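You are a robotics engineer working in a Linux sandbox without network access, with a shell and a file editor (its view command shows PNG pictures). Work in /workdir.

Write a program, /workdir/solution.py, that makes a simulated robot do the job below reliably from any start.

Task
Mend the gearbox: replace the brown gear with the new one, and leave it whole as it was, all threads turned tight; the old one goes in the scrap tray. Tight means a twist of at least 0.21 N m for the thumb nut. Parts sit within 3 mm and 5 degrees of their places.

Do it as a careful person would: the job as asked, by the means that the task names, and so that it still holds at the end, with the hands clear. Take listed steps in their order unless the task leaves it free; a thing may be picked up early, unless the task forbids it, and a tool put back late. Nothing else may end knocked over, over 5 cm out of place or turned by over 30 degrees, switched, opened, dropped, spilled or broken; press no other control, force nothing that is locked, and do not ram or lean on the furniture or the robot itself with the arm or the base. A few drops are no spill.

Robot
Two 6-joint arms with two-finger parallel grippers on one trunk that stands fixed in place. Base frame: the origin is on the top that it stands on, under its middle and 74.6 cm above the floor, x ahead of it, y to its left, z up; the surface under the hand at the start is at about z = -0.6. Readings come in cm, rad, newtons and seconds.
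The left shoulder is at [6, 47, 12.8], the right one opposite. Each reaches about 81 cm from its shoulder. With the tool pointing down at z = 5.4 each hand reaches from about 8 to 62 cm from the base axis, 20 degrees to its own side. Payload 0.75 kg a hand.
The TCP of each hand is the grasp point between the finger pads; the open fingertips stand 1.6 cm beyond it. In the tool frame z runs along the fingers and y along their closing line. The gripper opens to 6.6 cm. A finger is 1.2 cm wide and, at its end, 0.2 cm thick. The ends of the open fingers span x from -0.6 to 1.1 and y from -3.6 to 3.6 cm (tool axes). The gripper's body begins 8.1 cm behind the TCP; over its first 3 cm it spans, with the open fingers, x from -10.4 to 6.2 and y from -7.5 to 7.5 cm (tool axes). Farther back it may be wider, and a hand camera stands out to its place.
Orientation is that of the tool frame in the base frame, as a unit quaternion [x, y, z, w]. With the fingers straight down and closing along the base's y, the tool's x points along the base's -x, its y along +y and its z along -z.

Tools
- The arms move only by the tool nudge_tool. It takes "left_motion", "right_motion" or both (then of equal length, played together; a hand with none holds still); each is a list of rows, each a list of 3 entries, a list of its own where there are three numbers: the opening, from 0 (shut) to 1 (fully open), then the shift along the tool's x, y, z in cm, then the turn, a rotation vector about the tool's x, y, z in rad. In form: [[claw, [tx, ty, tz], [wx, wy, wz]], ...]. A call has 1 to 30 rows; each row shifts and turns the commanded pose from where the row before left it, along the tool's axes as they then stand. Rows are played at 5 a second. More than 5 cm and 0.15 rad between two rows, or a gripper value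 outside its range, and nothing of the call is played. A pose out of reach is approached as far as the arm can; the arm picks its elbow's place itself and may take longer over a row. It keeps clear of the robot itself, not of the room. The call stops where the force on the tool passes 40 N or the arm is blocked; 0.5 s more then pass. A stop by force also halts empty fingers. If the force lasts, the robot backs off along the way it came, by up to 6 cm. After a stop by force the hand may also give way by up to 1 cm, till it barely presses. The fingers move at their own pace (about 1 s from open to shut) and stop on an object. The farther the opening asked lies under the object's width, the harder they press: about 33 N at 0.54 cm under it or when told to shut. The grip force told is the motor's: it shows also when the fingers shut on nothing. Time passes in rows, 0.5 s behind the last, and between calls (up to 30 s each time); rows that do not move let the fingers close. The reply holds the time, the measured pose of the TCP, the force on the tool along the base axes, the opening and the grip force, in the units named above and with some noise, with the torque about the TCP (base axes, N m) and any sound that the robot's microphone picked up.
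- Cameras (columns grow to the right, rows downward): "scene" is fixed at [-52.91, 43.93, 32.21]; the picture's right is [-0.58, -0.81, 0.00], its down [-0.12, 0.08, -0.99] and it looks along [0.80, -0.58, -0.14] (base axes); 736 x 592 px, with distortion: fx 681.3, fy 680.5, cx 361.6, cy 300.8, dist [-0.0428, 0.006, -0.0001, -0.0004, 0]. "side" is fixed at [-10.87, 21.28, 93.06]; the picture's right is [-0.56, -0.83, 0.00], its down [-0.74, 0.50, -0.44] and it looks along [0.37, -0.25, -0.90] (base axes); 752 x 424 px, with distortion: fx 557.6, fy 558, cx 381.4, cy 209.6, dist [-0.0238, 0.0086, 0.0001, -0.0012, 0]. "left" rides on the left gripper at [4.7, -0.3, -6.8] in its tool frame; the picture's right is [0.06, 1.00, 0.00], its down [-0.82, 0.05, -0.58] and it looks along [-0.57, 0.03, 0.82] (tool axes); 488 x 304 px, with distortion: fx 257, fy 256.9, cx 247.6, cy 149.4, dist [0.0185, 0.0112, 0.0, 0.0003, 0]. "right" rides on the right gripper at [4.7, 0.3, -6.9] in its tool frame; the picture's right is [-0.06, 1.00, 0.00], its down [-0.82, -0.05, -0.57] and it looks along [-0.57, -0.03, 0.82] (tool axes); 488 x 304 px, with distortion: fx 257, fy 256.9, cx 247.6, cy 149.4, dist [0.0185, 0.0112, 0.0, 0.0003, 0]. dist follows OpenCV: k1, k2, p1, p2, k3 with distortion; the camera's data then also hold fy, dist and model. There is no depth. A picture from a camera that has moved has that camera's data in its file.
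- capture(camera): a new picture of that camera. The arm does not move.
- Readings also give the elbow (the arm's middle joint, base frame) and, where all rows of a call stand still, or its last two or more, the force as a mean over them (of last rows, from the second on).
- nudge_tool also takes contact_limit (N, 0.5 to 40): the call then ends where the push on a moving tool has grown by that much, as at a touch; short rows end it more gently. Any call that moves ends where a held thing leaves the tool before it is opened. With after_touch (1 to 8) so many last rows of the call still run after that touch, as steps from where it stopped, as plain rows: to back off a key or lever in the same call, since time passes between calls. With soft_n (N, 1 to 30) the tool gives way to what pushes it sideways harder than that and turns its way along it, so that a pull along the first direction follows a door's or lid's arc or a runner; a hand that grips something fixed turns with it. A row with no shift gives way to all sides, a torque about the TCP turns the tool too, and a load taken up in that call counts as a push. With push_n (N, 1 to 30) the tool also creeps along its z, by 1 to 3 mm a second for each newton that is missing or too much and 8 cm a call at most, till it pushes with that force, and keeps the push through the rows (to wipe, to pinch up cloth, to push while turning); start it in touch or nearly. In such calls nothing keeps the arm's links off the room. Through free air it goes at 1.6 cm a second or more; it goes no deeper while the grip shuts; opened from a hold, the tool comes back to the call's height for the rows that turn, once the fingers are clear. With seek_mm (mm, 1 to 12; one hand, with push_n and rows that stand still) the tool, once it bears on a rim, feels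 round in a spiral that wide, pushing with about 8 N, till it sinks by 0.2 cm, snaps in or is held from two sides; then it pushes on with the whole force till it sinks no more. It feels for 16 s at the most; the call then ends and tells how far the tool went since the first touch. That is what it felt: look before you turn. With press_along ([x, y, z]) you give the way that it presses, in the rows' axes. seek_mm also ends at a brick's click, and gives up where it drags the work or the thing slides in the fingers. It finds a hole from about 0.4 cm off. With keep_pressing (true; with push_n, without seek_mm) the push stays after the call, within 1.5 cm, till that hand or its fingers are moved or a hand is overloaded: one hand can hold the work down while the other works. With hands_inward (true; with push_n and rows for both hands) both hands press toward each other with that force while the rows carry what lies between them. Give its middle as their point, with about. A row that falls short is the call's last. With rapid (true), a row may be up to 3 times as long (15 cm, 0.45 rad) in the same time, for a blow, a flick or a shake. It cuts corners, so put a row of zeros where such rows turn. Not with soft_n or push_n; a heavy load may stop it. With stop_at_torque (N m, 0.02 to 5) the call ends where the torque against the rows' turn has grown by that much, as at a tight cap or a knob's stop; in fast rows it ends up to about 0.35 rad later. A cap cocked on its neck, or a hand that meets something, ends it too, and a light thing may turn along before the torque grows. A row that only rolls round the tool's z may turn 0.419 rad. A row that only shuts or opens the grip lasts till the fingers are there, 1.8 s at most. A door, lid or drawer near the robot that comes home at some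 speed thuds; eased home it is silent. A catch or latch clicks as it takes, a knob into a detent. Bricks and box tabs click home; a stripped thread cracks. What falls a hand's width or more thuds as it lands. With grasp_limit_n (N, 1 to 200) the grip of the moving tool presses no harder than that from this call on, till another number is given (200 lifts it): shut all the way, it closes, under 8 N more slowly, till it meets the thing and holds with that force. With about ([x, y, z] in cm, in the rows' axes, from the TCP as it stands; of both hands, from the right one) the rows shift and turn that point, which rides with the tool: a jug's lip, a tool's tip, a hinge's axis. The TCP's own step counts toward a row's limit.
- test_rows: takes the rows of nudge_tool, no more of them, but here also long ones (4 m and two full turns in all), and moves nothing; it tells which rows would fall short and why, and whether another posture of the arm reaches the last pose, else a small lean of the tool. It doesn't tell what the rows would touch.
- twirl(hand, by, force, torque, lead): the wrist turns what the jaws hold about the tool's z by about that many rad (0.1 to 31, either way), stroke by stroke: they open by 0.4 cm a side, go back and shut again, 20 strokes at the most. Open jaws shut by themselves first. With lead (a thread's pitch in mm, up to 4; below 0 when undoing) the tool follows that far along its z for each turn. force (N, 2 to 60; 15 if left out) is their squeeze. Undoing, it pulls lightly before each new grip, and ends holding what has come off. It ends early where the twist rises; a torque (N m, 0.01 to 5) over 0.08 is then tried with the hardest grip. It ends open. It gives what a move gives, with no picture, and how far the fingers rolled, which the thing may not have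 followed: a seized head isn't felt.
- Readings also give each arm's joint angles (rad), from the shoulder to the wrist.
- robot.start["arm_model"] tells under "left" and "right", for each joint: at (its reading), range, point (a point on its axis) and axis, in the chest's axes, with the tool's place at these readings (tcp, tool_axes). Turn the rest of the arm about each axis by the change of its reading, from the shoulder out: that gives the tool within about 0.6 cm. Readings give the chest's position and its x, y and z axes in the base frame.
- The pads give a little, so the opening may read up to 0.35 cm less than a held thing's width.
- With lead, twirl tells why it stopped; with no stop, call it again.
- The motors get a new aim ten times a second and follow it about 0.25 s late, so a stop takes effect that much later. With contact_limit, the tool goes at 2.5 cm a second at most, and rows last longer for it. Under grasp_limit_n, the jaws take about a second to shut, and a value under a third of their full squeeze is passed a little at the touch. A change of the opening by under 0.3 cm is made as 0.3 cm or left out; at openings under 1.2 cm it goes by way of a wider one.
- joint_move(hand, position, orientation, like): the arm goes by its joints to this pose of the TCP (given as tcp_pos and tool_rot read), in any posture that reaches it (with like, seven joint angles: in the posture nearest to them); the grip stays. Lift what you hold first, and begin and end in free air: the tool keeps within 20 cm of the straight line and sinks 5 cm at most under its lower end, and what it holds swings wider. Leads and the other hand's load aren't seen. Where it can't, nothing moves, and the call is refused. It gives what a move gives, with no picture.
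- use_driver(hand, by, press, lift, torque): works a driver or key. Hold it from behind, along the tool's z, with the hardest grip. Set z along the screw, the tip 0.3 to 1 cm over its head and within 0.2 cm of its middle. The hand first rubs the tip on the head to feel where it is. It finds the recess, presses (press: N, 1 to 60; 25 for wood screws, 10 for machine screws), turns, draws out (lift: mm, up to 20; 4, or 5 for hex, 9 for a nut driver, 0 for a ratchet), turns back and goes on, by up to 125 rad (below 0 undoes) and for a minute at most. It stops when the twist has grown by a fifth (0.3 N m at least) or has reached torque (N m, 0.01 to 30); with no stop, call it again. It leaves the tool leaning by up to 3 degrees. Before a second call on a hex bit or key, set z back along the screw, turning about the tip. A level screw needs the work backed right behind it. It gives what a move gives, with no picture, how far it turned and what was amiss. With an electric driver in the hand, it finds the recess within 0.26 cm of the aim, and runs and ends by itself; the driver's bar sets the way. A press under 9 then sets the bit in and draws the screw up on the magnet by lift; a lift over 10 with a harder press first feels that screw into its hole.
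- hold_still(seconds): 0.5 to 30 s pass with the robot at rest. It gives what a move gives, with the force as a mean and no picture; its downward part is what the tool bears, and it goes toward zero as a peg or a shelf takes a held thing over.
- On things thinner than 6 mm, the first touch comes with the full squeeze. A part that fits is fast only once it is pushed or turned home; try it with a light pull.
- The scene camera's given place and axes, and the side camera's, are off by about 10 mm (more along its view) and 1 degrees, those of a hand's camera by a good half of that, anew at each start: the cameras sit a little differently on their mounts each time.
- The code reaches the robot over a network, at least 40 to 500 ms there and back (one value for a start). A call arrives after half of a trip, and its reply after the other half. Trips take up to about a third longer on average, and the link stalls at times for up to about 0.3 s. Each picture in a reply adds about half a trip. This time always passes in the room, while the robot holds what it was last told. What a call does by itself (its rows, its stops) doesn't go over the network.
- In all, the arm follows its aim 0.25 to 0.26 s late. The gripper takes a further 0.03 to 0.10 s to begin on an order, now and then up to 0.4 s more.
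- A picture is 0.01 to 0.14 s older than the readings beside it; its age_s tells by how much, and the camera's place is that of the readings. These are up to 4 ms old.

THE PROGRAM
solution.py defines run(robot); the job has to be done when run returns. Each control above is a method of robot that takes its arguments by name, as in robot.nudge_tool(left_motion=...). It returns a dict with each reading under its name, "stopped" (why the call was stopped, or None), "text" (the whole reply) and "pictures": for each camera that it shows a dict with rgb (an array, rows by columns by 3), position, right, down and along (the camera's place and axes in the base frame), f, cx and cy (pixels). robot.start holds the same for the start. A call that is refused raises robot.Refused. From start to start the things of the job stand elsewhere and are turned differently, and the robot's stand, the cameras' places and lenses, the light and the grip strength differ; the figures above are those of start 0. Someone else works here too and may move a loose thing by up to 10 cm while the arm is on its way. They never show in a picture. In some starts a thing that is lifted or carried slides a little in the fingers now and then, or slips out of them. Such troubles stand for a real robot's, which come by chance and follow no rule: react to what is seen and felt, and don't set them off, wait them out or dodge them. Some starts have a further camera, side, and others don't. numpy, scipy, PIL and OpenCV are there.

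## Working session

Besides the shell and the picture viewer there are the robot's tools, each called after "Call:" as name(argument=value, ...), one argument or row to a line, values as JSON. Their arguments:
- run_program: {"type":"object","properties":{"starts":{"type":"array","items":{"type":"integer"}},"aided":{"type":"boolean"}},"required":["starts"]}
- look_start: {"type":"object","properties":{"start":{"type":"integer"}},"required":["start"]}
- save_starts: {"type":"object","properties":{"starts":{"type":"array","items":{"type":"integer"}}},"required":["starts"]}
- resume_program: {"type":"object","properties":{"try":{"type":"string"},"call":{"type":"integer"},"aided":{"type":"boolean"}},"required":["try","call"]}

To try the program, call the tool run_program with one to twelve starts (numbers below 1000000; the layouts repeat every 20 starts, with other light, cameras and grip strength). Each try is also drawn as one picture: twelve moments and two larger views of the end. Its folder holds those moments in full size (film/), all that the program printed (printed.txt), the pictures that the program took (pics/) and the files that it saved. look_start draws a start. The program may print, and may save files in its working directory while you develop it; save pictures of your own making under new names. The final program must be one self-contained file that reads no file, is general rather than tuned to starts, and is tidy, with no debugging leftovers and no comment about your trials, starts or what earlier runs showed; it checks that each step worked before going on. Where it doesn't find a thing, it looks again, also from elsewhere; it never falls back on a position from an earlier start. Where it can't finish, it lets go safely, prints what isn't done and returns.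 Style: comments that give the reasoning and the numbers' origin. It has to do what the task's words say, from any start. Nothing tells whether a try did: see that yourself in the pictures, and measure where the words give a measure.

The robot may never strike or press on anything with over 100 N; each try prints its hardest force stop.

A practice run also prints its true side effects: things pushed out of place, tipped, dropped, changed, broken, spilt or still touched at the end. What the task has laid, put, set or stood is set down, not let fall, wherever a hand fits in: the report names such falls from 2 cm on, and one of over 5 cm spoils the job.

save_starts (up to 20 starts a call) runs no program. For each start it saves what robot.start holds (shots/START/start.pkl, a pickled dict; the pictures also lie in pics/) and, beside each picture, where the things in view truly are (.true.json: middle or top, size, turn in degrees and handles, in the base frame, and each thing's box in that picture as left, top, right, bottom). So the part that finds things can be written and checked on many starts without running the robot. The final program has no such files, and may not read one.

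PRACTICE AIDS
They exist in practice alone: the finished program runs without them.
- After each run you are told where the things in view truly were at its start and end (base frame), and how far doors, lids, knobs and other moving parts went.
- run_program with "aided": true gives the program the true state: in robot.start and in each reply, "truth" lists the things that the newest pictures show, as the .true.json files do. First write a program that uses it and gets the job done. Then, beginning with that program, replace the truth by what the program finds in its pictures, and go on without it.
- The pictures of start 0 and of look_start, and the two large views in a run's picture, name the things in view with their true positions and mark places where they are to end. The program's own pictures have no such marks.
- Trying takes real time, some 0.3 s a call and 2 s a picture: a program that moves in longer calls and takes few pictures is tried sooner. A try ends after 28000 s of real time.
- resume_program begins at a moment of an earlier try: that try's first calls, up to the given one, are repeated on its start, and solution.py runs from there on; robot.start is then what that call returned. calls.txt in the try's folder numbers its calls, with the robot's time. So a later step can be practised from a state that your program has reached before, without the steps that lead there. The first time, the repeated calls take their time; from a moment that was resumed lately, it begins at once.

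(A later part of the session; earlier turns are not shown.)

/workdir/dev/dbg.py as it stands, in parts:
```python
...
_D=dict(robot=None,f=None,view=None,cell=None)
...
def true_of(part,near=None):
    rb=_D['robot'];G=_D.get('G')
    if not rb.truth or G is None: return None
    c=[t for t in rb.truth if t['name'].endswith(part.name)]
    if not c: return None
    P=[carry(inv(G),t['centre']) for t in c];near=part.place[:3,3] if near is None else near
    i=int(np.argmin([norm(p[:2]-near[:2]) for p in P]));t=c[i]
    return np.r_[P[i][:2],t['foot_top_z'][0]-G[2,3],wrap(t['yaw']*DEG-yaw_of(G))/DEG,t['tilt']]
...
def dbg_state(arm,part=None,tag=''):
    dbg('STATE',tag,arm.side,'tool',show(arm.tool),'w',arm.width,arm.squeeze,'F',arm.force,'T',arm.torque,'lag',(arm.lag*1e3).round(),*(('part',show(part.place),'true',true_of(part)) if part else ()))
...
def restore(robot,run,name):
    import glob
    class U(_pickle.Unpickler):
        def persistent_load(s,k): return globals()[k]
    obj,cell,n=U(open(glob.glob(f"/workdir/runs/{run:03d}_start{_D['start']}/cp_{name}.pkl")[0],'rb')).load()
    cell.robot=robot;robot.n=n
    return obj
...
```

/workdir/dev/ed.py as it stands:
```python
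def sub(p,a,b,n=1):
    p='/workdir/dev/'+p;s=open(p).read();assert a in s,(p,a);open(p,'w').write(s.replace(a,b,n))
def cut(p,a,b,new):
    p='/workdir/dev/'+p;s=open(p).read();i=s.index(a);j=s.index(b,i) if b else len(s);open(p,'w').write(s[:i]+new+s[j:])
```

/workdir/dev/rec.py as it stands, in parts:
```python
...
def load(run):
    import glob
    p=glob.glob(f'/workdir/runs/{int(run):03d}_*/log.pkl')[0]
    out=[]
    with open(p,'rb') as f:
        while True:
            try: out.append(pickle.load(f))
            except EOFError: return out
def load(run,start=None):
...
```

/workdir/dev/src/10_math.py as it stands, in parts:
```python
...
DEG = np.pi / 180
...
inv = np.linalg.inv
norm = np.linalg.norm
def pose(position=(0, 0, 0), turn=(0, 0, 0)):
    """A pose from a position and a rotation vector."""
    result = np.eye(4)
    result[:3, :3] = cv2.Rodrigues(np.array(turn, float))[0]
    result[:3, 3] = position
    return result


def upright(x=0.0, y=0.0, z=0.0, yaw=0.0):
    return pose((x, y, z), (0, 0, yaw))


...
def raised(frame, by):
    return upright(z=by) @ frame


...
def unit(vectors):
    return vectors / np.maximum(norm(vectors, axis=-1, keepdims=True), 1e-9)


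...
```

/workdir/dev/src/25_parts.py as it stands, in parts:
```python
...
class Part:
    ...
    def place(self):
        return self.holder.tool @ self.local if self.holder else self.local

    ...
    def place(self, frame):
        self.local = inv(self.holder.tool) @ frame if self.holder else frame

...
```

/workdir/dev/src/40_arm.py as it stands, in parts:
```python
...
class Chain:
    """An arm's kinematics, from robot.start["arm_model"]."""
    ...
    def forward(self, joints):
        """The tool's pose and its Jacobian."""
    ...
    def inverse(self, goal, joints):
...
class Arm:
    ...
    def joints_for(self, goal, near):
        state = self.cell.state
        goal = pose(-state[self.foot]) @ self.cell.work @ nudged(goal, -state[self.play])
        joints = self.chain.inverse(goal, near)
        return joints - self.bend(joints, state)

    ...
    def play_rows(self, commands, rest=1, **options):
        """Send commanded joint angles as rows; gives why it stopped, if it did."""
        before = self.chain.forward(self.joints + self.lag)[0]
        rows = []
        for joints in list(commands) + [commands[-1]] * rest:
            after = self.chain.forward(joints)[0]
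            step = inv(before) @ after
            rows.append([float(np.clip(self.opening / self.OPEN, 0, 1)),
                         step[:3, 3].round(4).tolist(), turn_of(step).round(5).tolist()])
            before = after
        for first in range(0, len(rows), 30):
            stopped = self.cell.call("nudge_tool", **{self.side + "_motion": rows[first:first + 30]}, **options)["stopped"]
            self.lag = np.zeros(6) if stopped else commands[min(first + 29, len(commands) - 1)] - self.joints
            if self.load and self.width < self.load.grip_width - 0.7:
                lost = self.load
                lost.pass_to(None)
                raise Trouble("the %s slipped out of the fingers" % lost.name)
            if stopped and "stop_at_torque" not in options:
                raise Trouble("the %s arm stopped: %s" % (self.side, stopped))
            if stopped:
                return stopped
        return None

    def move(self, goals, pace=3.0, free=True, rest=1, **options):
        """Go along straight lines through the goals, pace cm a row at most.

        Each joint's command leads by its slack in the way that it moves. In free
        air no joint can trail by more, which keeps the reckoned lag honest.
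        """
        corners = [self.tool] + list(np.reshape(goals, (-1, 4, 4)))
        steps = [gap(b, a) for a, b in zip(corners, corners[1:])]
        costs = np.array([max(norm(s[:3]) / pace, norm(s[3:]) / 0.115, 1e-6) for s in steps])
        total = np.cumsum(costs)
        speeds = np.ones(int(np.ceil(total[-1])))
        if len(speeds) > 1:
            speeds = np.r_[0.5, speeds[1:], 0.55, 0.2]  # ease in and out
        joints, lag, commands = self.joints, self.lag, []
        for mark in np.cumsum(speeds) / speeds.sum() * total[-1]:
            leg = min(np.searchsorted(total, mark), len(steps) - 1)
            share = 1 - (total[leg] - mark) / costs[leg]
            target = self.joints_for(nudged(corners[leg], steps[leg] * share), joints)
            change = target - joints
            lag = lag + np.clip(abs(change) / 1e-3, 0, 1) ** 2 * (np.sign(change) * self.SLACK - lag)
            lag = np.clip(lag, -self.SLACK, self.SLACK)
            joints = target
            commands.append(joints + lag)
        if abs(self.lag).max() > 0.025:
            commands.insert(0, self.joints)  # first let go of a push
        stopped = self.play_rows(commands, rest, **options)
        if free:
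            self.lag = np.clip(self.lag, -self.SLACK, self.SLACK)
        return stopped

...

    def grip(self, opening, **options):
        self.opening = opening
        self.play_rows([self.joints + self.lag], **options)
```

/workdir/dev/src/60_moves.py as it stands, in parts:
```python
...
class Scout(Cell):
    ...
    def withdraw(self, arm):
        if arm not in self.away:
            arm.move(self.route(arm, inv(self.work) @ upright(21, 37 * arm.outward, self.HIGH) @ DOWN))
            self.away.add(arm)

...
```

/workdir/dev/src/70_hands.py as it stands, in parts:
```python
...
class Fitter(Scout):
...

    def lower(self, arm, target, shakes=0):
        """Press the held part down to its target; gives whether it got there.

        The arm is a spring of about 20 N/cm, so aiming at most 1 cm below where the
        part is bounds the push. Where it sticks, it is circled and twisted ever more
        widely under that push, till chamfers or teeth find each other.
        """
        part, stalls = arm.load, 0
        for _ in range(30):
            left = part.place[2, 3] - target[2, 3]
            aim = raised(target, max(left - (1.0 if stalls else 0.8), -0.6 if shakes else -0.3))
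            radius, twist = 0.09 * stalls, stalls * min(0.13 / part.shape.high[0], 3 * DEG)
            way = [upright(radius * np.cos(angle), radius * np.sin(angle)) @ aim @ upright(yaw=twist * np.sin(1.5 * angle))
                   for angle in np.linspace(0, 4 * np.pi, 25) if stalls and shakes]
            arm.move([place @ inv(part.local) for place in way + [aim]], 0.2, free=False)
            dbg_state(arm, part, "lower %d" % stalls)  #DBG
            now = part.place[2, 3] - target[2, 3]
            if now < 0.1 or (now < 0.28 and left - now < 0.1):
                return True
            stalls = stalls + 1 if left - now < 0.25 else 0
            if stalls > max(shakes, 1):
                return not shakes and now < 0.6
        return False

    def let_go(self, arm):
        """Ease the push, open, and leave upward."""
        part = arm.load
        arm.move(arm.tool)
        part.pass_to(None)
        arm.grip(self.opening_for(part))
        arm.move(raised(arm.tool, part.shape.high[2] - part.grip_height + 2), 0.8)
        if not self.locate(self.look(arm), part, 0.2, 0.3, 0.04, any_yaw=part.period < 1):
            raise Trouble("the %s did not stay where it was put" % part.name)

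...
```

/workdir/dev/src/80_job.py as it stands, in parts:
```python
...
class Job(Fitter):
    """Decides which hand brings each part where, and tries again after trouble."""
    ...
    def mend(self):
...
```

```bash
cd /workdir/dev && cat dbg.py rec.py ec.py ed.py off.py build.py sheet.py ../o.sh; ls; ls ../runs | tail -30
```

```text
# development-only logging, appended to the program by build.py
import sys as _sys; _sys.path.insert(0,'/workdir/dev')
from rec import Rec
import pickle as _pickle, atexit as _atexit
np.set_printoptions(precision=2,suppress=True,linewidth=220)
_D=dict(robot=None,f=None,view=None,cell=None)
def dbg(*a):
    if _D['f'] is None: _D['f']=open('out.txt','w')
    print(f"[{_D['robot'].n if _D['robot'] else 0}]",*[round(float(x),3) if isinstance(x,(float,np.floating)) else x for x in a],file=_D['f'],flush=True)
_KNOWN=('_tcp_pos','_tool_rot','_wrist_force','_torque','_grip_width','_grasp_force','_joint angles','_elbow','z of','mean force')
def dbg_reply(name,r):
    e={k:v for k,v in r.items() if not k.endswith(_KNOWN) and k not in('text','time','chest position','chest axes','truth','pictures') and v is not None}
    if e: dbg('REPLY',name,r.get('time'),e)
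def _flush():
    v=_D['view']
    if v is None: return
    s=1.6;im=cv2.resize(np.clip(v.rgb*100,0,255).astype(np.uint8),None,fx=s,fy=s,interpolation=cv2.INTER_CUBIC)
    for o in getattr(v,'drawn',[]):
        for p,w,d in zip(o.pixels,o.weights,o.offsets):
            x,y=np.round((p+.5)*s-.5).astype(int);im[y:y+2,x:x+2]=(0,255,0) if w>0 and abs(d)<1 else (255,0,255)
    cv2.imwrite('v%04d.jpg'%v.n,im[...,::-1],[cv2.IMWRITE_JPEG_QUALITY,92]);_D['view']=None
def dbg_view(v):
    _flush();v.n=_D['robot'].n;_D['view']=v
def true_of(part,near=None):
    rb=_D['robot'];G=_D.get('G')
    if not rb.truth or G is None: return None
    c=[t for t in rb.truth if t['name'].endswith(part.name)]
    if not c: return None
    P=[carry(inv(G),t['centre']) for t in c];near=part.place[:3,3] if near is None else near
    i=int(np.argmin([norm(p[:2]-near[:2]) for p in P]));t=c[i]
    return np.r_[P[i][:2],t['foot_top_z'][0]-G[2,3],wrap(t['yaw']*DEG-yaw_of(G))/DEG,t['tilt']]
def show(T): return np.r_[T[:3,3],yaw_of(T)/DEG,min(tilt_of(T),np.pi-tilt_of(T))/DEG]
def dbg_located(cell,view,part,best):
    if best[2] is None: return dbg('locate',part.name,'NOTHING')
    view.drawn.append(view.best)
    extra=('inhand',show(DOWN@inv(part.holder.tool)@best[2])) if part.holder else ()
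    dbg('locate',part.name,'hits %.0f share %.2f'%(best[0]/best[1]**2,best[1]),show(best[2]),'true',true_of(part,best[2][:3,3]),*extra)
def dbg_start(robot):
    robot=Rec(robot);_D['robot']=robot
    import os,json,glob
    from truth import truth
    s=int(os.getcwd().split('start')[-1].split('_')[0]);_D['start']=s
    T=robot.start.get('truth') if robot.start.get('time')==0 else None
    if not T or len([t for t in T if t['name']=='thumb nut'])<2: T=truth(s%20)
    _D['T0']=T
    n=sorted([np.array(t['centre']) for t in T if t['name']=='thumb nut'],key=lambda c:-c[1]);u=n[1]-n[0];yaw=np.arctan2(u[1],u[0])
    X={'brass pinion':(-5.5,4.05),'large gear':(4.6,2.6),'brown gear':(-1.45,2.6),'bridge bar':(0,4.45)}
    c=np.mean([(n[0]+n[1])/2-(0,0,5.8)]*2+[np.array(t['centre'])-carry(upright(yaw=yaw),(X[t['name']][0],0,X[t['name']][1])) for t in T if t['name'] in X],0)
    _D['G']=upright(*c,yaw)
    return robot
def dbg_state(arm,part=None,tag=''):
    dbg('STATE',tag,arm.side,'tool',show(arm.tool),'w',arm.width,arm.squeeze,'F',arm.force,'T',arm.torque,'lag',(arm.lag*1e3).round(),*(('part',show(part.place),'true',true_of(part)) if part else ()))
def checkpoint(obj,cell,name):
    rb=cell.robot;cell.robot=None
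    import copyreg,io
    class P(_pickle.Pickler):
        def persistent_id(s,o):
            if isinstance(o,type) and globals().get(o.__name__) is o and o.__module__ not in('builtins',): return o.__name__
            if isinstance(o,Shape):
                for k,v in globals().items():
                    if v is o: return k
    with open(f'cp_{name}.pkl','wb') as f: P(f).dump((obj,cell,rb.n))
    cell.robot=rb;dbg('CHECKPOINT',name)
def restore(robot,run,name):
    import glob
    class U(_pickle.Unpickler):
        def persistent_load(s,k): return globals()[k]
    obj,cell,n=U(open(glob.glob(f"/workdir/runs/{run:03d}_start{_D['start']}/cp_{name}.pkl")[0],'rb')).load()
    cell.robot=robot;robot.n=n
    return obj
def true0(name):
    T=[t for t in _D['T0']+_D.get('seen',[]) if t['name']==name]
    if not T: return None
    t=T[-1];q=carry(inv(_D['G']),t['centre']);return upright(q[0],q[1],0,t['yaw']*DEG-yaw_of(_D['G']))
def true_leaflet():
    T=true0('leaflet');return None if T is None else show(T@upright(y=-9.65))
def dbg_survey(c,views):
    dbg('work',show(c.work),'true',show(_D['G']))
    _D['views']=views
import pickle, numpy as np
class Rec:
    """Development wrapper: logs each call and reply."""
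    def __init__(s,robot):
        s._r=robot; s.start=robot.start; s.Refused=robot.Refused; s.f=open('log.pkl','wb'); s.n=0
        s.truth=robot.start.get('truth')
        pickle.dump(('start',{},robot.start),s.f)
    def __getattr__(s,name):
        def call(**k):
            s.n+=1
            try: r=getattr(s._r,name)(**k)
            except s.Refused as e:
                pickle.dump((name,k,{'refused':str(e)}),s.f); s.f.flush(); raise
            pickle.dump((name,k,r),s.f); s.f.flush()
            if r.get('truth'): s.truth=r['truth']
            return r
        return call
def load(run):
    import glob
    p=glob.glob(f'/workdir/runs/{int(run):03d}_*/log.pkl')[0]
    out=[]
    with open(p,'rb') as f:
        while True:
            try: out.append(pickle.load(f))
            except EOFError: return out
def load(run,start=None):
    import glob
    p=glob.glob(f'/workdir/runs/{int(run):03d}_start{"*" if start is None else start}/log.pkl')[0]
    out=[]
    with open(p,'rb') as f:
        while True:
            try: out.append(pickle.load(f))
            except EOFError: return out
TIP=1.5
def hand(x,y,z,yaw,tilt=0): return upright(x,y,z,yaw*DEG)@pose(turn=(0,tilt*DEG,0))@DOWN
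def hold(x,y,tipz,yaw,pad=.33): return hand(x,y,tipz+TIP,yaw)@upright(-pad)
def calibrate(robot):
    c=Cell(robot);G=_D['G'];c.state[:4]=np.r_[G[:3,3],yaw_of(G)]
    L,R=c.arms
    for A in (L,R): A.move([inv(c.work)@hand(27,A.reading[1,3],28,0),inv(c.work)@hand(28,40*A.outward,28,0)])
    for A,s in((R,1),(L,-1)):
        for g in (hand(3*s,0,19,90,22),hand(8*s,0,14,90+90*s),hand(3*s,0,14,90-30*s)):
            A.move(g,rest=2);v=c.snap(A);c.learn_mount(v);c.learn_arm(v,[c.wheel,c.bar,*c.nuts])
        for p in (c.large,c.old): c.locate(v,p,.03,.02,.003,any_yaw=True)
        if A is R: A.move(inv(c.work)@hand(28,40*A.outward,28,0))
    return c
def arc(x,y,z0,z1,a,b,pad=.33):
    n=int(abs(b-a)/6)+1
    return [hold(x,y,z0+(z1-z0)*k/n,a+(b-a)*k/n,pad) for k in range(1,n+1)]
def put(c,A,P,place,clear=9):
    goal=place@inv(P.local);up=A.tool.copy();up[2,3]=max(up[2,3],goal[2,3]+clear)
    A.move([up,raised(goal,clear),raised(goal,1.5)],2);v=c.look(A);c.locate(v,P,.1,.1,.03);goal=place@inv(P.local)
    A.move(raised(goal,-.2),.3,free=False);dbg_state(A,P,'put');A.move(A.tool);P.pass_to(None);A.grip(min(A.width+2,6.6));A.move(raised(goal,4),1.5);v=c.look(A);c.locate(v,P,.2,.1,.01)
    A.move(raised(goal,clear+3))
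def take(c,A,P,tip,yaw,opening,force,x=0):
    g=lambda:upright(*P.place[:3,3],yaw_of(P.place))@hold(x,0,tip,yaw)
    A.opening=opening;A.move([raised(g(),9),raised(g(),3)]);v=c.look(A);c.locate(v,P,.15);A.settle(raised(g(),2));A.move(g(),.7);A.settle(g(),.07,.1)
    A.grip(0,grasp_limit_n=force);dbg_state(A,P,'grip');v=c.look(A);c.locate(v,P,.1,.1,.02);P.pass_to(A)
def away(c,A): A.move([raised(A.tool,8),inv(c.work)@hand(28,40*A.outward,28,0)])
def insert(c,A,P,seat,entry,off=(0,0,0)):
    seat=upright(off[0],off[1])@seat@upright(yaw=off[2]*DEG)
    goal=lambda z:raised(seat,z-seat[2,3])@inv(P.local)
    up=A.tool.copy();up[2,3]=goal(8.5)[2,3]
    A.move([up,goal(8.5),goal(entry+1)],2);v=c.look(A);c.locate(v,P,.1,.1,.03);A.settle(goal(entry+.4),.05,.15);v=c.look(A);c.locate(v,P,.1,.1,.03);A.settle(goal(entry+.4),.05,.15);dbg_state(A,P,'above')
    stuck=0
    for k in range(16):
        z=P.place[2,3];A.move(goal(max(z-.6,seat[2,3]-.4)),.15,free=False);dbg_state(A,P,'down')
        if P.place[2,3]<seat[2,3]+.12: return True
        if P.place[2,3]>z-.15:
            stuck+=1;z=P.place[2,3];r=.1+.1*stuck
            if stuck>3: return False
            A.move([upright(r*np.cos(a),r*np.sin(a))@raised(seat,z-.4-seat[2,3])@upright(yaw=min(.5/P.shape.high[0],.1)*stuck*np.sin(a/2))@inv(P.local) for a in np.linspace(0,4*np.pi,25)]+[goal(z-.4)],.15,free=False);dbg_state(A,P,'wiggle')
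def release(c,A,P):
    A.move(A.tool);P.pass_to(None);t=A.tool;A.grip(min(A.width+1.5,6.6));A.move(raised(t,3),1);v=c.look(A);c.locate(v,P,.1,.2,.01);A.move(raised(t,8))

def sub(p,a,b,n=1):
    p='/workdir/dev/'+p;s=open(p).read();assert a in s,(p,a);open(p,'w').write(s.replace(a,b,n))
def cut(p,a,b,new):
    p='/workdir/dev/'+p;s=open(p).read();i=s.index(a);j=s.index(b,i) if b else len(s);open(p,'w').write(s[:i]+new+s[j:])
"""offline replay helpers"""
import sys,os,glob,pickle
sys.path.insert(0,'/workdir/dev')
_src='\n\n'.join(open(f).read() for f in sorted(glob.glob('/workdir/dev/src/[0-9]*.py')))
exec(compile(_src,'src','exec'));exec(open('/workdir/dev/dbg.py').read())
from rec import load
VERBOSE=[False]
def dbg(*a):
    if VERBOSE[0]: print(*[round(float(x),3) if isinstance(x,(float,np.floating)) else x for x in a])
def dbg_view(v): pass
class Fake:
    Refused=KeyError
    def __init__(s,run,start):
        s.log=load(run,start);s.start=s.log[0][2];s.truth=s.start.get('truth')
        total=len(open(glob.glob(f'/workdir/runs/{run:03d}_start{start}/calls.txt')[0]).read().strip().splitlines())
        s.base=total-(len(s.log)-1);s.n=s.base
    def __getattr__(s,name):
        def call(**k):
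            s.n+=1;n,_,r=s.log[s.n-s.base];assert n==name,(s.n,n,name)
            if r.get('truth'): s.truth=r['truth']
            return r
        return call
def open_run(run,start):
    rb=Fake(run,start);d=f'/tmp/x_start{start}';os.makedirs(d,exist_ok=True);cwd=os.getcwd();os.chdir(d);dbg_start(rb);os.chdir(cwd);_D['robot']=rb;return rb
def view_at(c,arm,n,learn=True):
    rb=c.robot;k=n-1
    while rb.log[k-rb.base][0] in('capture','test_rows'): k-=1
    rb.n=k-1;c.call(rb.log[k-rb.base][0]);rb.n=n-1
    return c.look(arm) if learn else c.snap(arm)
def crop(v,centre,half,shapes,size=400):
    p=v.pixels_of([centre])[0];r=half*v.focal[0]/carry(inv(v.camera),centre)[2];s=size/2/r
    M=np.array([[s,0,size/2-s*p[0]],[0,s,size/2-s*p[1]]])
    im=cv2.warpAffine(np.clip(v.rgb*110,0,255).astype(np.uint8),M,(size,size),flags=cv2.INTER_CUBIC)
    for shape,place in shapes:
        px=Outline.trace(v,0,shape,inv(v.camera)@place,1.5)[3]
        for q in px@M[:,:2].T+M[:,2]: cv2.circle(im,tuple(np.round(q).astype(int)),1,(0,255,0),-1)
    return im
def tile(ims,cols,f='/workdir/v/s.png'):
    h=max(i.shape[0] for i in ims);w=max(i.shape[1] for i in ims);rows=-(-len(ims)//cols);o=np.zeros((rows*h,cols*w,3),np.uint8)
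    for k,i in enumerate(ims): o[k//cols*h:k//cols*h+i.shape[0],k%cols*w:k%cols*w+i.shape[1]]=i
    cv2.imwrite(f,o[...,::-1])
import sys,glob,re
"""build.py final | build.py dev [experiment.py]"""
src='\n\n'.join(open(f).read() for f in sorted(glob.glob('/workdir/dev/src/[0-9]*.py')))
if sys.argv[1]=='final':
    src=''.join(l for l in src.splitlines(True) if '#DBG' not in l)
else:
    src+='\n\n'+open('/workdir/dev/dbg.py').read()
    if len(sys.argv)>2: src+='\n\n'+open(sys.argv[2]).read()
    src+='''
_run=run
def run(robot):
    try: _run(dbg_start(robot))
    finally: _flush()
'''
open('/workdir/solution.py','w').write(src);compile(src,'solution.py','exec')
import sys
from PIL import Image, ImageDraw
def sheet(files,out,cols=2,scale=1.5,rot=False):
    ims=[Image.open(f).convert('RGB') for f in files]
    w,h=int(ims[0].width*scale),int(ims[0].height*scale)
    rows=(len(ims)+cols-1)//cols
    S=Image.new('RGB',(w*cols,h*rows))
    for i,(im,f) in enumerate(zip(ims,files)):
        if rot: im=im.rotate(180)
        im=im.resize((w,h),Image.BICUBIC); ImageDraw.Draw(im).text((3,3),f.replace('runs/','').replace('pics/','')[-34:],fill=(255,255,0))
        S.paste(im,((i%cols)*w,(i//cols)*h))
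    S.save(out)
if __name__=='__main__':
    a=sys.argv[1:]
    sheet(a[3:],'/workdir/v/s.png',int(a[0]),float(a[1]),a[2]=='1')
#!/bin/bash
# o.sh run [start]: compact log
cat runs/$(printf %03d $1)_start${2:-*}/out.txt | sed 's/lag \[[^]]*\]//; s/  */ /g; s/\[ /[/g; s/ \]/]/g' | cut -c1-200
__pycache__
build.py
bundle.py
dbg.py
e1.py
ec.py
ed.py
ex0.py
geo.py
kin0.py
lib.py
m1.py
m2.py
m3.py
m4.py
m5.py
off.py
rec.py
sheet.py
src
truth.py
002_start0
003_start0
004_start9
005_start16
005_start9
006_start16
007_start15
007_start16
007_start8
008_start16
009_start16
010_start16
011_start16
012_start16
013_start16
014_start1
014_start13
014_start5
014_start9
015_start1
015_start2
016_start1
017_start2
```

```bash
cd /workdir && ./o.sh 17 2 | grep -v -e spot | tail -60
```

```text
[287] learn [3] px 4 hits 141 share 0.91 [-0.02 0.01 -0.01] [0.05 0.05 -0.]
[287] locate brown gear hits 56 share 0.51 [-1.48 -0. 1.46 0.46 1.5] true [-1.43 -0.01 1.42 0.95 0.] inhand [-0.33 0.02 -2.82 0.3 1.53]
[287] locate brown gear hits 58 share 0.50 [-1.46 -0. 1.52 0.34 3.04] true [-1.43 -0.01 1.42 0.95 0.] inhand [-0.32 0.02 -2.76 0.18 2.95]
[288] STATE lifted left tool [-1.22 -0.07 8.71 -0. 0.63] w 2.07 33.4 F [-0.4 0.1 -3.9] T [-0.06 -0.03 -0.04] part [-1.55 -0.08 5.96 0.18 2.63] true [-1.54 -0.1 5.82 -0.05 0.]
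[290] learn [3] px 5 hits 23 share 1.00 [-0.01 0.01 -0.01] [-0.09 -0.01 0.01]
[290] locate brown gear hits 145 share 0.86 [12.97 -12.73 2.19 119.86 3.33] true [13.02 -12.63 2.12 119.95 3.] inhand [-0.35 0.01 -2.88 0.15 1.01]
[292] STATE lower 0 left tool [12.83 -12.65 2.99 120.19 1.21] w 2.07 32.8 F [0.3 -1. 1.5] T [0.07 0. 0.01] part [13.01 -12.9 0.1 120.34 0.23] true [13.1 -12.84 0.12 120.95 1.]
[293] STATE lower 0 left tool [12.88 -12.62 2.86 120.19 1.26] w 2.07 32.8 F [0.3 1.8 3.6] T [0.05 0.07 0.04] part [13.06 -12.87 -0.03 120.34 0.32] true [13.11 -12.74 0.02 120.95 1.]
[297] learn [3] px 5 hits 43 share 0.98 [0.01 -0.03 -0.01] [-0.11 -0.01 0.01]
[297] locate brown gear hits 167 share 0.84 [13.05 -12.88 -0.08 120.27 0.83] true [13.1 -12.84 0.02 120.95 0.]
[297] plan brown gear right 0.014 0.0 True
[300] learn [3] px 7 hits 61 share 0.96 [-0.02 -0.05 -0.02] [0.13 -0.14 -0.12]
[300] locate brown gear hits 164 share 0.88 [13.05 -12.87 -0.12 120.32 0.42] true [13.1 -12.84 0.02 120.95 0.]
[305] settle 4 [-0.05 0.06 -0.1] [-0.19 -0.04 -0.27]
[306] learn [3] px 4 hits 53 share 0.97 [-0.01 0. -0.01] [-0.01 -0.05 -0.04]
[306] locate brown gear hits 171 share 0.87 [13.08 -12.84 -0.12 120.39 0.61] true [13.1 -12.84 0.02 120.95 0.]
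[311] settle 4 [-0.11 -0.01 0.13] [-0.2 0.05 -0.07]
[312] STATE shut right tool [12.98 -12.62 2.64 120.55 0.21] w 2.07 33.3 F [0.9 1.8 0.3] T [-0.02 0.02 -0.03] part [13.08 -12.84 -0.12 120.39 0.61] true [13.2 -12.85 0.02 120.95 0.]
[313] learn [3] px 5 hits 28 share 1.00 [0. 0.01 -0.01] [0. -0.02 -0.02]
[313] locate brown gear hits 150 share 0.86 [13.15 -12.9 -0.13 120.33 0.37] true [13.2 -12.85 0.02 120.95 0.] inhand [-0.34 0. -2.76 -0.22 0.45]
[314] STATE lifted right tool [13.27 -12.76 4.48 120.53 0.87] w 2.07 33.2 F [0. 0.1 -3.1] T [0.07 0. -0.02] part [13.47 -13.06 1.72 120.31 1.28] true [13.49 -12.97 1.72 120.95 1.]
[316] learn [3] px 9 hits 8 share 0.80 [0.06 0.01 -0.08] [-0.38 0.17 0.08]
[316] locate brown gear hits 153 share 0.87 [30.7 9.19 2.85 -175.28 1.11] true [30.7 9.1 2.72 -175.05 1.] inhand [-0.33 -0. -2.77 -0.25 0.45]
[318] STATE lower 0 right tool [30.94 9.3 3.22 -174.49 0.64] w 2.07 33.2 F [-0.5 -0.3 5.8] T [-0.08 -0.1 0.09] part [31.24 9.31 0.45 -174.74 0.22] true [31.21 9.25 0.42 -174.05 1.]
[322] learn [3] px 9 hits 17 share 0.77 [-0.05 0.05 -0.06] [-0.49 0.05 0.07]
[322] locate brown gear hits 168 share 0.84 [31.19 9.32 0.45 -174.94 1.01] true [31.21 9.25 0.42 -174.05 0.]
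[324] learn [3] px 6 hits 0 share 0.00 [0. -0. 0.] [0. -0. 0.]
[324] rectangle scrap tray 0.671 [31.07 9.48 0. 157.5 0.] [31.1 9.16 0.02 154.95 0.]
[324] CHECKPOINT s5
[324] STEP refit new gear
[327] learn [3] px 4 hits 221 share 0.99 [-0.03 -0.01 0.01] [-0.07 0.05 0.04]
[327] locate pinion hits 36 share 0.57 [-5.49 0.04 1.41 -0.4 0.29] true [-5.55 -0.05 1.42 -0.05 0.]
[329] learn [3] px 4 hits 246 share 0.99 [0.01 0. 0.01] [-0.01 -0.05 -0.06]
[329] locate large gear hits 175 share 0.84 [4.62 0.01 1.47 -0.05 0.19] true [4.6 0.06 1.42 -0.05 0.]
[329] plan new gear left 0.287 135.0 True
[331] learn [3] px 5 hits 22 share 1.00 [0. 0. -0.01] [-0.04 -0.03 -0.02]
[331] locate new gear hits 153 share 0.79 [18.61 -21.99 -0.04 1.89 0.55] true [18.72 -21.87 0.02 55.95 0.]
[333] settle 1 [-0.02 -0. 0.11] [-0.09 -0.02 -0.26]
[334] learn [3] px 5 hits 9 share 1.00 [0. 0. -0.01] [-0.11 -0.04 -0.02]
[334] locate new gear hits 152 share 0.81 [18.59 -21.96 -0.04 1.89 0.46] true [18.72 -21.87 0.02 55.95 0.]
[339] settle 4 [-0.02 0.18 0.16] [0.2 -0.16 0.25]
[340] STATE shut left tool [18.28 -21.57 2.71 137.15 0.32] w 2.04 33.5 F [0. -6.9 1.2] T [0. 0. 0.05] part [18.59 -21.96 -0.04 1.89 0.46] true [18.55 -21.55 0.02 56.95 0.]
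[341] learn [3] px 6 hits 0 share 0.00 [-0. -0. 0.] [0. -0. -0.]
[341] locate new gear hits 132 share 0.78 [18.47 -21.74 -0.02 2.87 0.26] true [18.55 -21.55 0.02 56.95 0.] inhand [-0.25 -0.02 -2.73 -134.28 0.57]
[342] STATE lifted left tool [17.89 -21.5 4.23 137.31 1.04] w 2.04 32.7 F [-0.8 -0.4 -3.6] T [-0.09 0.02 -0.01] part [18.04 -21.67 1.5 3.02 0.82] true [18.15 -21.52 1.52 56.95 1.]
[344] learn [3] px 4 hits 136 share 0.92 [0.04 0. 0.03] [-0.19 -0.14 -0.05]
[344] locate new gear hits 121 share 0.81 [-1.43 0.16 6.73 -125.18 0.43] true [-1.41 0.19 6.62 -71.05 1.] inhand [-0.24 -0.02 -2.76 -134.07 0.76]
[349] settle 5 [-0.04 0.09 0.1] [0.11 0. 0.81]
[350] learn [3] px 3 hits 164 share 0.90 [0. 0.02 -0.] [0. -0.15 0.01]
[350] locate new gear hits 133 share 0.80 [-1.43 -0.08 5.15 -126.57 0.3] true [-1.43 -0.01 5.02 -72.05 1.] inhand [-0.24 -0.02 -2.75 -134.04 0.64]
[353] settle 3 [-0. -0.01 0.1] [0.11 0.16 0.73]
[353] STATE lined up left tool [-1.24 0.04 7.9 7.47 0.71] w 2.04 32.8 F [1. -1.4 -1.8] T [0.02 0.06 -0.06] part [-1.44 0. 5.15 -126.58 0.19] true [-1.42 0.09 5.02 -72.05 1.]
[354] STATE lower 0 left tool [-1.21 0.16 7.44 8.04 0.79] w 2.04 32.7 F [1.2 -1.3 6.6] T [0.06 0.12 -0.09] part [-1.42 0.13 4.68 -126.01 0.17] true [-1.41 0.19 4.62 -72.05 1.]
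[355] STATE lower 0 left tool [-1.21 0.17 7.44 8.04 1.02] w 2.04 33.0 F [0.7 1.2 14.4] T [0.22 0.22 -0.02] part [-1.41 0.15 4.69 -126.01 0.38] true [-1.41 0.19 4.62 -72.05 1.]
[356] STATE lower 1 left tool [-1.21 0.16 7.44 8.04 1.48] w 2.04 33.1 F [-0.6 0.1 9.7] T [0.07 0.15 -0.08] part [-1.39 0.15 4.68 -126.01 0.84] true [-1.41 0.19 4.62 -71.05 1.]
[357] STATE lower 2 left tool [-1.02 0.33 7.45 7.47 1.82] w 2.04 33.0 F [0.6 -0.8 6.5] T [-0.05 -0.08 -0.11] part [-1.19 0.33 4.7 -126.59 1.18] true [-1.2 0.37 4.62 -72.05 1.]
[358] STATE lower 3 left tool [-1.06 0.25 7.45 7.47 1.82] w 2.04 33.2 F [2.7 -3.1 8.7] T [0.08 0.12 -0.08] part [-1.23 0.25 4.7 -126.59 1.18] true [-1.2 0.27 4.62 -72.05 1.]
[360] STATE lower 4 left tool [-0.91 0.32 7.43 7.43 1.7] w 2.04 33.4 F [2.1 -3. 8.1] T [0.12 0.09 -0.07] part [-1.09 0.32 4.67 -126.62 1.06] true [-1.1 0.36 4.62 -72.05 1.]
[361] learn [3] px 4 hits 165 share 0.84 [0.01 0.03 0.03] [0.08 -0.05 -0.09]
[361] locate new gear hits 128 share 0.78 [-1.15 0.31 4.7 -126.15 0.49] true [-1.1 0.36 4.62 -72.05 1.] inhand [-0.28 -0.03 -2.73 -133.55 1.64]
```

```bash
cd /workdir/dev && cat > e1.py <<'E'
def run(robot):
    job=Job(robot);G=_D['G']
    def rep(r):
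        t=[t for t in r['truth'] if t['name']=='new gear']
        print(r['time'],r['left_tcp_pos'],r['left_wrist_force'],true_of(job.new,np.zeros(3)))
        print(r['text'][:600])
    r=robot.nudge_tool(left_motion=[[0,[0,0,0],[0,0,0]]]*3,push_n=6,seek_mm=4);rep(r)
E
python3 build.py dev e1.py
cat > k1.py <<'E'
from off import *
log=load(17,2);st=log[0][2]
for side in('left','right'):
    ch=Chain(st,side)
    rd=lambda r:pose(r[side+'_tcp_pos'],Rotation.from_quat(r[side+'_tool_rot']).as_rotvec())
    cmd=rd(st);rows=[]
    for n,(name,k,r) in enumerate(log):
        if name!='nudge_tool' or side+'_motion' not in k: continue
        for _,t,w in k[side+'_motion']: cmd=cmd@pose(t,w)
        q=ch.inverse(rd(r),np.array(r[side+'_joint angles'])[Chain.JOINTS]);qc=ch.inverse(cmd,q)
        J=ch.forward(q)[1].copy();J[:3]/=100
        tau=J.T@np.r_[r[side+'_wrist_force'],r[side+'_torque']]
        rows.append(np.r_[n,(qc-q)*1e3,tau,q])
    R=np.array(rows);np.save(f'/tmp/k_{side}.npy',R)
    print(side,len(R))
    for j in range(6):
        d=np.diff(R,axis=0);a=np.polyfit(d[:,1+j],d[:,7+j],1);print(j,a*1e3,np.corrcoef(d[:,1+j],d[:,7+j])[0,1].round(2),'lag range',np.percentile(R[:,1+j],[5,25,50,75,95]),'tau',np.percentile(R[:,7+j],[5,25,50,75,95]))
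E
python3 k1.py
```

```text
left 252
0 [-26.55   0.55] -0.4 lag range [-8.24 -4.08  0.19  6.53 11.94] tau [-0.47 -0.17  0.05  0.24  0.51]
1 [-80.59 -20.13] -0.43 lag range [-37.94 -27.05 -15.78  -9.88   6.23] tau [-2.17 -0.58 -0.04  0.34  1.35]
2 [-117.57   -0.61] -0.63 lag range [-18.46  -6.89   1.18   5.99  12.49] tau [-2.52 -1.54 -0.61  0.48  1.96]
3 [-15.27  -0.42] -0.34 lag range [-11.16  -7.1   -3.6   -0.44   4.88] tau [-0.22 -0.08  0.01  0.12  0.26]
4 [-17.86   0.2 ] -0.14 lag range [-2.61  6.18 13.37 18.88 27.76] tau [-1.81 -0.94 -0.28  0.13  1.05]
5 [-6.58 -0.25] -0.58 lag range [-7.04 -1.51  4.18 10.06 15.71] tau [-0.12 -0.06  0.02  0.06  0.1 ]
right 35
0 [-20.84  -6.2 ] -0.43 lag range [-6.95 -4.37  0.73  5.32 13.74] tau [-0.3  -0.15  0.03  0.17  0.52]
1 [-47.57   4.06] -0.45 lag range [-19.35  -9.48   5.47   7.77  11.1 ] tau [-2.12 -0.43  0.1   0.7   1.39]
2 [-154.32    6.77] -0.58 lag range [-11.12  -5.94  -1.04   6.16  10.47] tau [-1.75 -1.23 -0.69  1.14  2.3 ]
3 [-25.74   4.14] -0.82 lag range [-12.87  -8.02   1.2    5.66   7.43] tau [-0.26 -0.08 -0.    0.11  0.23]
4 [-131.48  -20.64] -0.48 lag range [-9.53 -3.47 -0.7   1.92  5.86] tau [-1.15 -0.6  -0.16  0.74  1.86]
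5 [-3.11 -1.69] -0.23 lag range [-7.26 -3.43 -1.31  2.84 12.08] tau [-0.07 -0.02  0.04  0.07  0.11]
```

Call:
resume_program(
  try="017_start2",
  call=354,
  aided=true,
)

```text
start 2: the program ran to its end; ended at 889 s after 1 calls; force stops 0; side effects: gd gear is still touched; picture: runs/018_start2/film.png
truly, at the start (base frame, cm): brass pinion middle [32.4, 20.0, 3.2], turned -85.0 degrees; large gear middle [33.4, 9.9, 1.8], turned -85.0 degrees; new gear middle [12.8, -6.1, 0.4], turned -29.0 degrees; bridge bar middle [32.9, 14.5, 3.6], turned -85.0 degrees; hand wheel middle [32.4, 20.0, 7.0], turned -85.0 degrees; thumb nut middle [32.0, 25.2, 5.0], turned -85.0 degrees; thumb nut middle [33.9, 3.7, 5.0], turned -85.0 degrees; brown gear middle [32.8, 15.9, 1.8], turned -85.0 degrees; scrap top [44.8, -15.7, -0.4], turned 70.0 degrees; scrap tray middle [44.8, -15.7, 0.4], turned 70.0 degrees; leaflet middle [57.7, 27.6, 12.4], turned -75.0 degrees
truly, at the end (base frame, cm): brass pinion middle [32.4, 20.0, 3.2], turned -85.0 degrees; large gear middle [33.4, 9.9, 1.8], turned -85.0 degrees; new gear middle [32.8, 15.9, 1.8], turned -156.0 degrees; bridge bar middle [42.9, 16.4, -0.3], turned -85.0 degrees; hand wheel middle [20.4, 19.3, 1.8], turned -25.0 degrees; thumb nut middle [31.1, 35.5, 0.0], turned 35.0 degrees; thumb nut middle [22.4, 9.5, 0.0], turned 156.0 degrees; brown gear middle [44.9, -15.8, 0.8], turned 101.0 degrees; scrap top [44.8, -15.7, -0.4], turned 70.0 degrees; leaflet middle [57.7, 27.6, 12.4], turned -75.0 degrees; scrap tray middle [44.8, -15.7, 0.4], turned 70.0 degrees
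889.3 [33.19, 16.25, 3.41] [-0.2, 0.9, 1.9] [ -1.43  -0.01   1.32 -71.05   1.  ]
time: 889.3
left_tcp_pos: [33.19, 16.25, 3.41]
left_tool_rot: [0.615, 0.789, 0.001, -0.002]
left_wrist_force: [-0.2, 0.9, 1.9]
left_mean force: [0.56, -0.02, 6.28]
left_torque: [-0.03, -0.09, 0.04]
left_grip_width: 2.04
left_grasp_force: 33.1
left_joint angles: [0.848, 0.339, 0.0, 1.785, -0.002, 1.023, -0.476]
left_elbow: [16.31, 35.3, 39.11]
right_tcp_pos: [20.87, -36.38, 30.85]
right_tool_rot: [0.012, 0.999, 0.019, 0.027]
right_wrist_force: [0.2, -0.1, -0.5]
right_mean force: [1.19, 2.53, 2.43]
right_torque: [0.07, -0.06, 0.02]
right_grip_width: 3.89
right_grasp_force: 0.0
right_joint angles
```

```bash
cd /workdir/dev && python3 -c "
from rec import load
l=load(18,2)
print(l[0][2]['time']);print(l[1][2]['text'][640:1500])
"
```

```text
879.7
831, 0.644]
right_elbow: [-3.31, -53.69, 41.19]
left joints allow a turn about the tool's z of: [2.443, -3.491]
the left tool went since the first touch: [-0.22, 0.02, -3.24]
chest position: [0.0, -0.01, 12.78]
chest axes: [[1.0, 0.0, 0.0], [0.0, 1.0, 0.0], [0.0, 0.0, 1.0]]
stopped in row 3 (left hand): it sank and bears again, or is held from two sides; the commanded pose is now the measured one
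```

```bash
cd /workdir/dev && python3 - <<'E'
from rec import load
l=load(18,2);print({k:v for k,v in l[1][2].items() if k not in('text','truth') and not k.startswith(('left_','right_'))})
from ed import *
sub('src/40_arm.py','''            if stopped and "stop_at_torque" not in options:
''','''            if stopped and not {"stop_at_torque", "seek_mm"} & set(options):
''')
sub('src/40_arm.py','''    def grip(self, opening, **options):
''','''    def seek(self, force=5, width=4):
        """Press truly downward and spiral, up to width mm out, till the load drops in."""
        self.move(self.tool)
        now, lower = (self.chain.forward(self.joints_for(raised(self.tool, by), self.joints))[0] for by in (0, -1))
        way = unit((inv(now) @ lower)[:3, 3]).tolist()
        self.play_rows([self.joints + self.lag], 2, push_n=force, seek_mm=width, press_along=way)
        self.lag = np.zeros(6)

    def grip(self, opening, **options):
''')
cut('src/70_hands.py','    def lower(self, arm','    def let_go(','''    def lower(self, arm, target, shakes=0):
        """Press the held part down to its target; gives whether it got there.

        The arm is a spring of about 20 N/cm, so aiming at most 1 cm below where the
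        part is bounds the push. Where the part sticks, it by turns feels round for
        its pin and is twisted, ever more widely, till teeth or flats find each other.
        """
        part, stalls = arm.load, 0
        for _ in range(30):
            left = part.place[2, 3] - target[2, 3]
            aim = raised(target, max(left - (1.0 if stalls else 0.8), -0.6 if shakes else -0.3))
            if shakes and stalls % 2:
                arm.seek()
            else:
                twist = min(stalls, shakes) * min(0.13 / part.shape.high[0], 3 * DEG)
                way = [aim @ upright(yaw=twist * share) for share in (0, 0.5, -0.5, 1, -1, 0)]
                arm.move([place @ inv(part.local) for place in way], 0.2, turn=twist / 3 + 0.01, free=False)
            dbg_state(arm, part, "lower %d" % stalls)  #DBG
            now = part.place[2, 3] - target[2, 3]
            if now < 0.1 or (now < 0.28 and left - now < 0.1):
                return True
            stalls = stalls + 1 if left - now < 0.25 else 0
            if stalls > max(shakes, 1):
                return not shakes and now < 0.6
        return False

''')
sub('src/40_arm.py','def move(self, goals, pace=3.0, free=True, rest=1, **options):','def move(self, goals, pace=3.0, turn=0.115, free=True, rest=1, **options):')
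sub('src/40_arm.py','norm(s[3:]) / 0.115','norm(s[3:]) / turn')
sub('src/40_arm.py','pace cm a row at most.','pace cm and turn rad a row at most.')
E
cat > e1.py <<'E'
def run(robot):
    job=restore(robot,17,'s5')
    job.mend()
    for arm in job.arms: job.withdraw(arm)
E
python3 build.py dev e1.py
```

```text
{'stopped': 'stopped in row 3 (left hand): it sank and bears again, or is held from two sides; the commanded pose is now the measured one', 'time': 889.3, "left joints allow a turn about the tool's z of": [2.443, -3.491], 'the left tool went since the first touch': [-0.22, 0.02, -3.24], 'chest position': [0.0, -0.01, 12.78], 'chest axes': [[1.0, 0.0, 0.0], [0.0, 1.0, 0.0], [0.0, 0.0, 1.0]], 'stopped in row 3 (left hand)': 'it sank and bears again, or is held from two sides; the commanded pose is now the measured one', 'pictures': {}}
```

Call:
resume_program(
  try="017_start2",
  call=324,
  aided=true,
)

```text
start 2: the program crashed; ended at 859 s after 17 calls; force stops 0; side effects: gd gear is still touched; picture: runs/019_start2/film.png
truly, at the start (base frame, cm): brass pinion middle [32.4, 20.0, 3.2], turned -85.0 degrees; large gear middle [33.4, 9.9, 1.8], turned -85.0 degrees; new gear middle [12.8, -6.1, 0.4], turned -29.0 degrees; bridge bar middle [32.9, 14.5, 3.6], turned -85.0 degrees; hand wheel middle [32.4, 20.0, 7.0], turned -85.0 degrees; thumb nut middle [32.0, 25.2, 5.0], turned -85.0 degrees; thumb nut middle [33.9, 3.7, 5.0], turned -85.0 degrees; brown gear middle [32.8, 15.9, 1.8], turned -85.0 degrees; scrap top [44.8, -15.7, -0.4], turned 70.0 degrees; scrap tray middle [44.8, -15.7, 0.4], turned 70.0 degrees; leaflet middle [57.7, 27.6, 12.4], turned -75.0 degrees
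truly, at the end (base frame, cm): brass pinion middle [32.4, 20.0, 3.2], turned -85.0 degrees; large gear middle [33.4, 9.9, 1.8], turned -85.0 degrees; new gear middle [12.7, -5.4, 1.6], turned -27.0 degrees; bridge bar middle [42.9, 16.4, -0.3], turned -85.0 degrees; hand wheel middle [20.4, 19.3, 1.8], turned -25.0 degrees; thumb nut middle [31.1, 35.5, 0.0], turned 35.0 degrees; thumb nut middle [22.4, 9.5, 0.0], turned 156.0 degrees; brown gear middle [44.9, -15.8, 0.8], turned 101.0 degrees; scrap tray middle [44.8, -15.7, 0.4], turned 70.0 degrees
Traceback (most recent call last):
  File "solution.py", line 1741, in run
    try: _run(dbg_start(robot))
         ~~~~^^^^^^^^^^^^^^^^^^
  File "solution.py", line 1736, in run
    job.mend()
    ~~~~~~~~^^
  File "solution.py", line 1641, in mend
    step(part)
    ~~~~^^^^^^
  File "solution.py", line 1611, in refit
    arm = self.fetch(part, part.seat)
  File "solution.py", line 1565, in fetch
    self.pick_up(arm, part, turn)
    ~~~~~~~~~~~~^^^^^^^^^^^^^^^^^
  File "solution.py", line 1558, in pick_up
    self.lift(arm)
    ~~~~~~~~~^^^^^
  File "solution.py", line 1302, in lift
    raise Trouble("the %s does not come free" % part.name)
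<run_path>.Trouble: the new gear does not come free
```

```bash
cd /workdir && ./o.sh 19 2 | grep -v -e learn -e spot -e settle | tail -n +8 | cut -c1-190 | head -120
```

```text
[339] STATE shut left tool [18.13 -21.79 2.68 137.46 0.73] w 2.04 33.0 F [-0.9 6.1 1.2] T [-0.07 -0.04 0.1] part [18.62 -22.01 -0.04 1.96 0.47] true [18.52 -21.85 0.02 57.95 0.]
[340] locate new gear hits 137 share 0.78 [18.4 -22.04 -0.06 3.39 0.25] true [18.52 -21.85 0.02 57.95 0.] inhand [-0.37 -0.03 -2.74 -134.06 0.96]
[341] STATE lifted left tool [17.73 -21.81 3.89 137.49 2.53] w 2.04 33.1 F [-0.3 0.3 -3.5] T [-0.06 -0.06 0.] part [17.91 -22.07 1.15 3.38 1.78] true [18.02 -21.91 1.02 57.95 2.]
```

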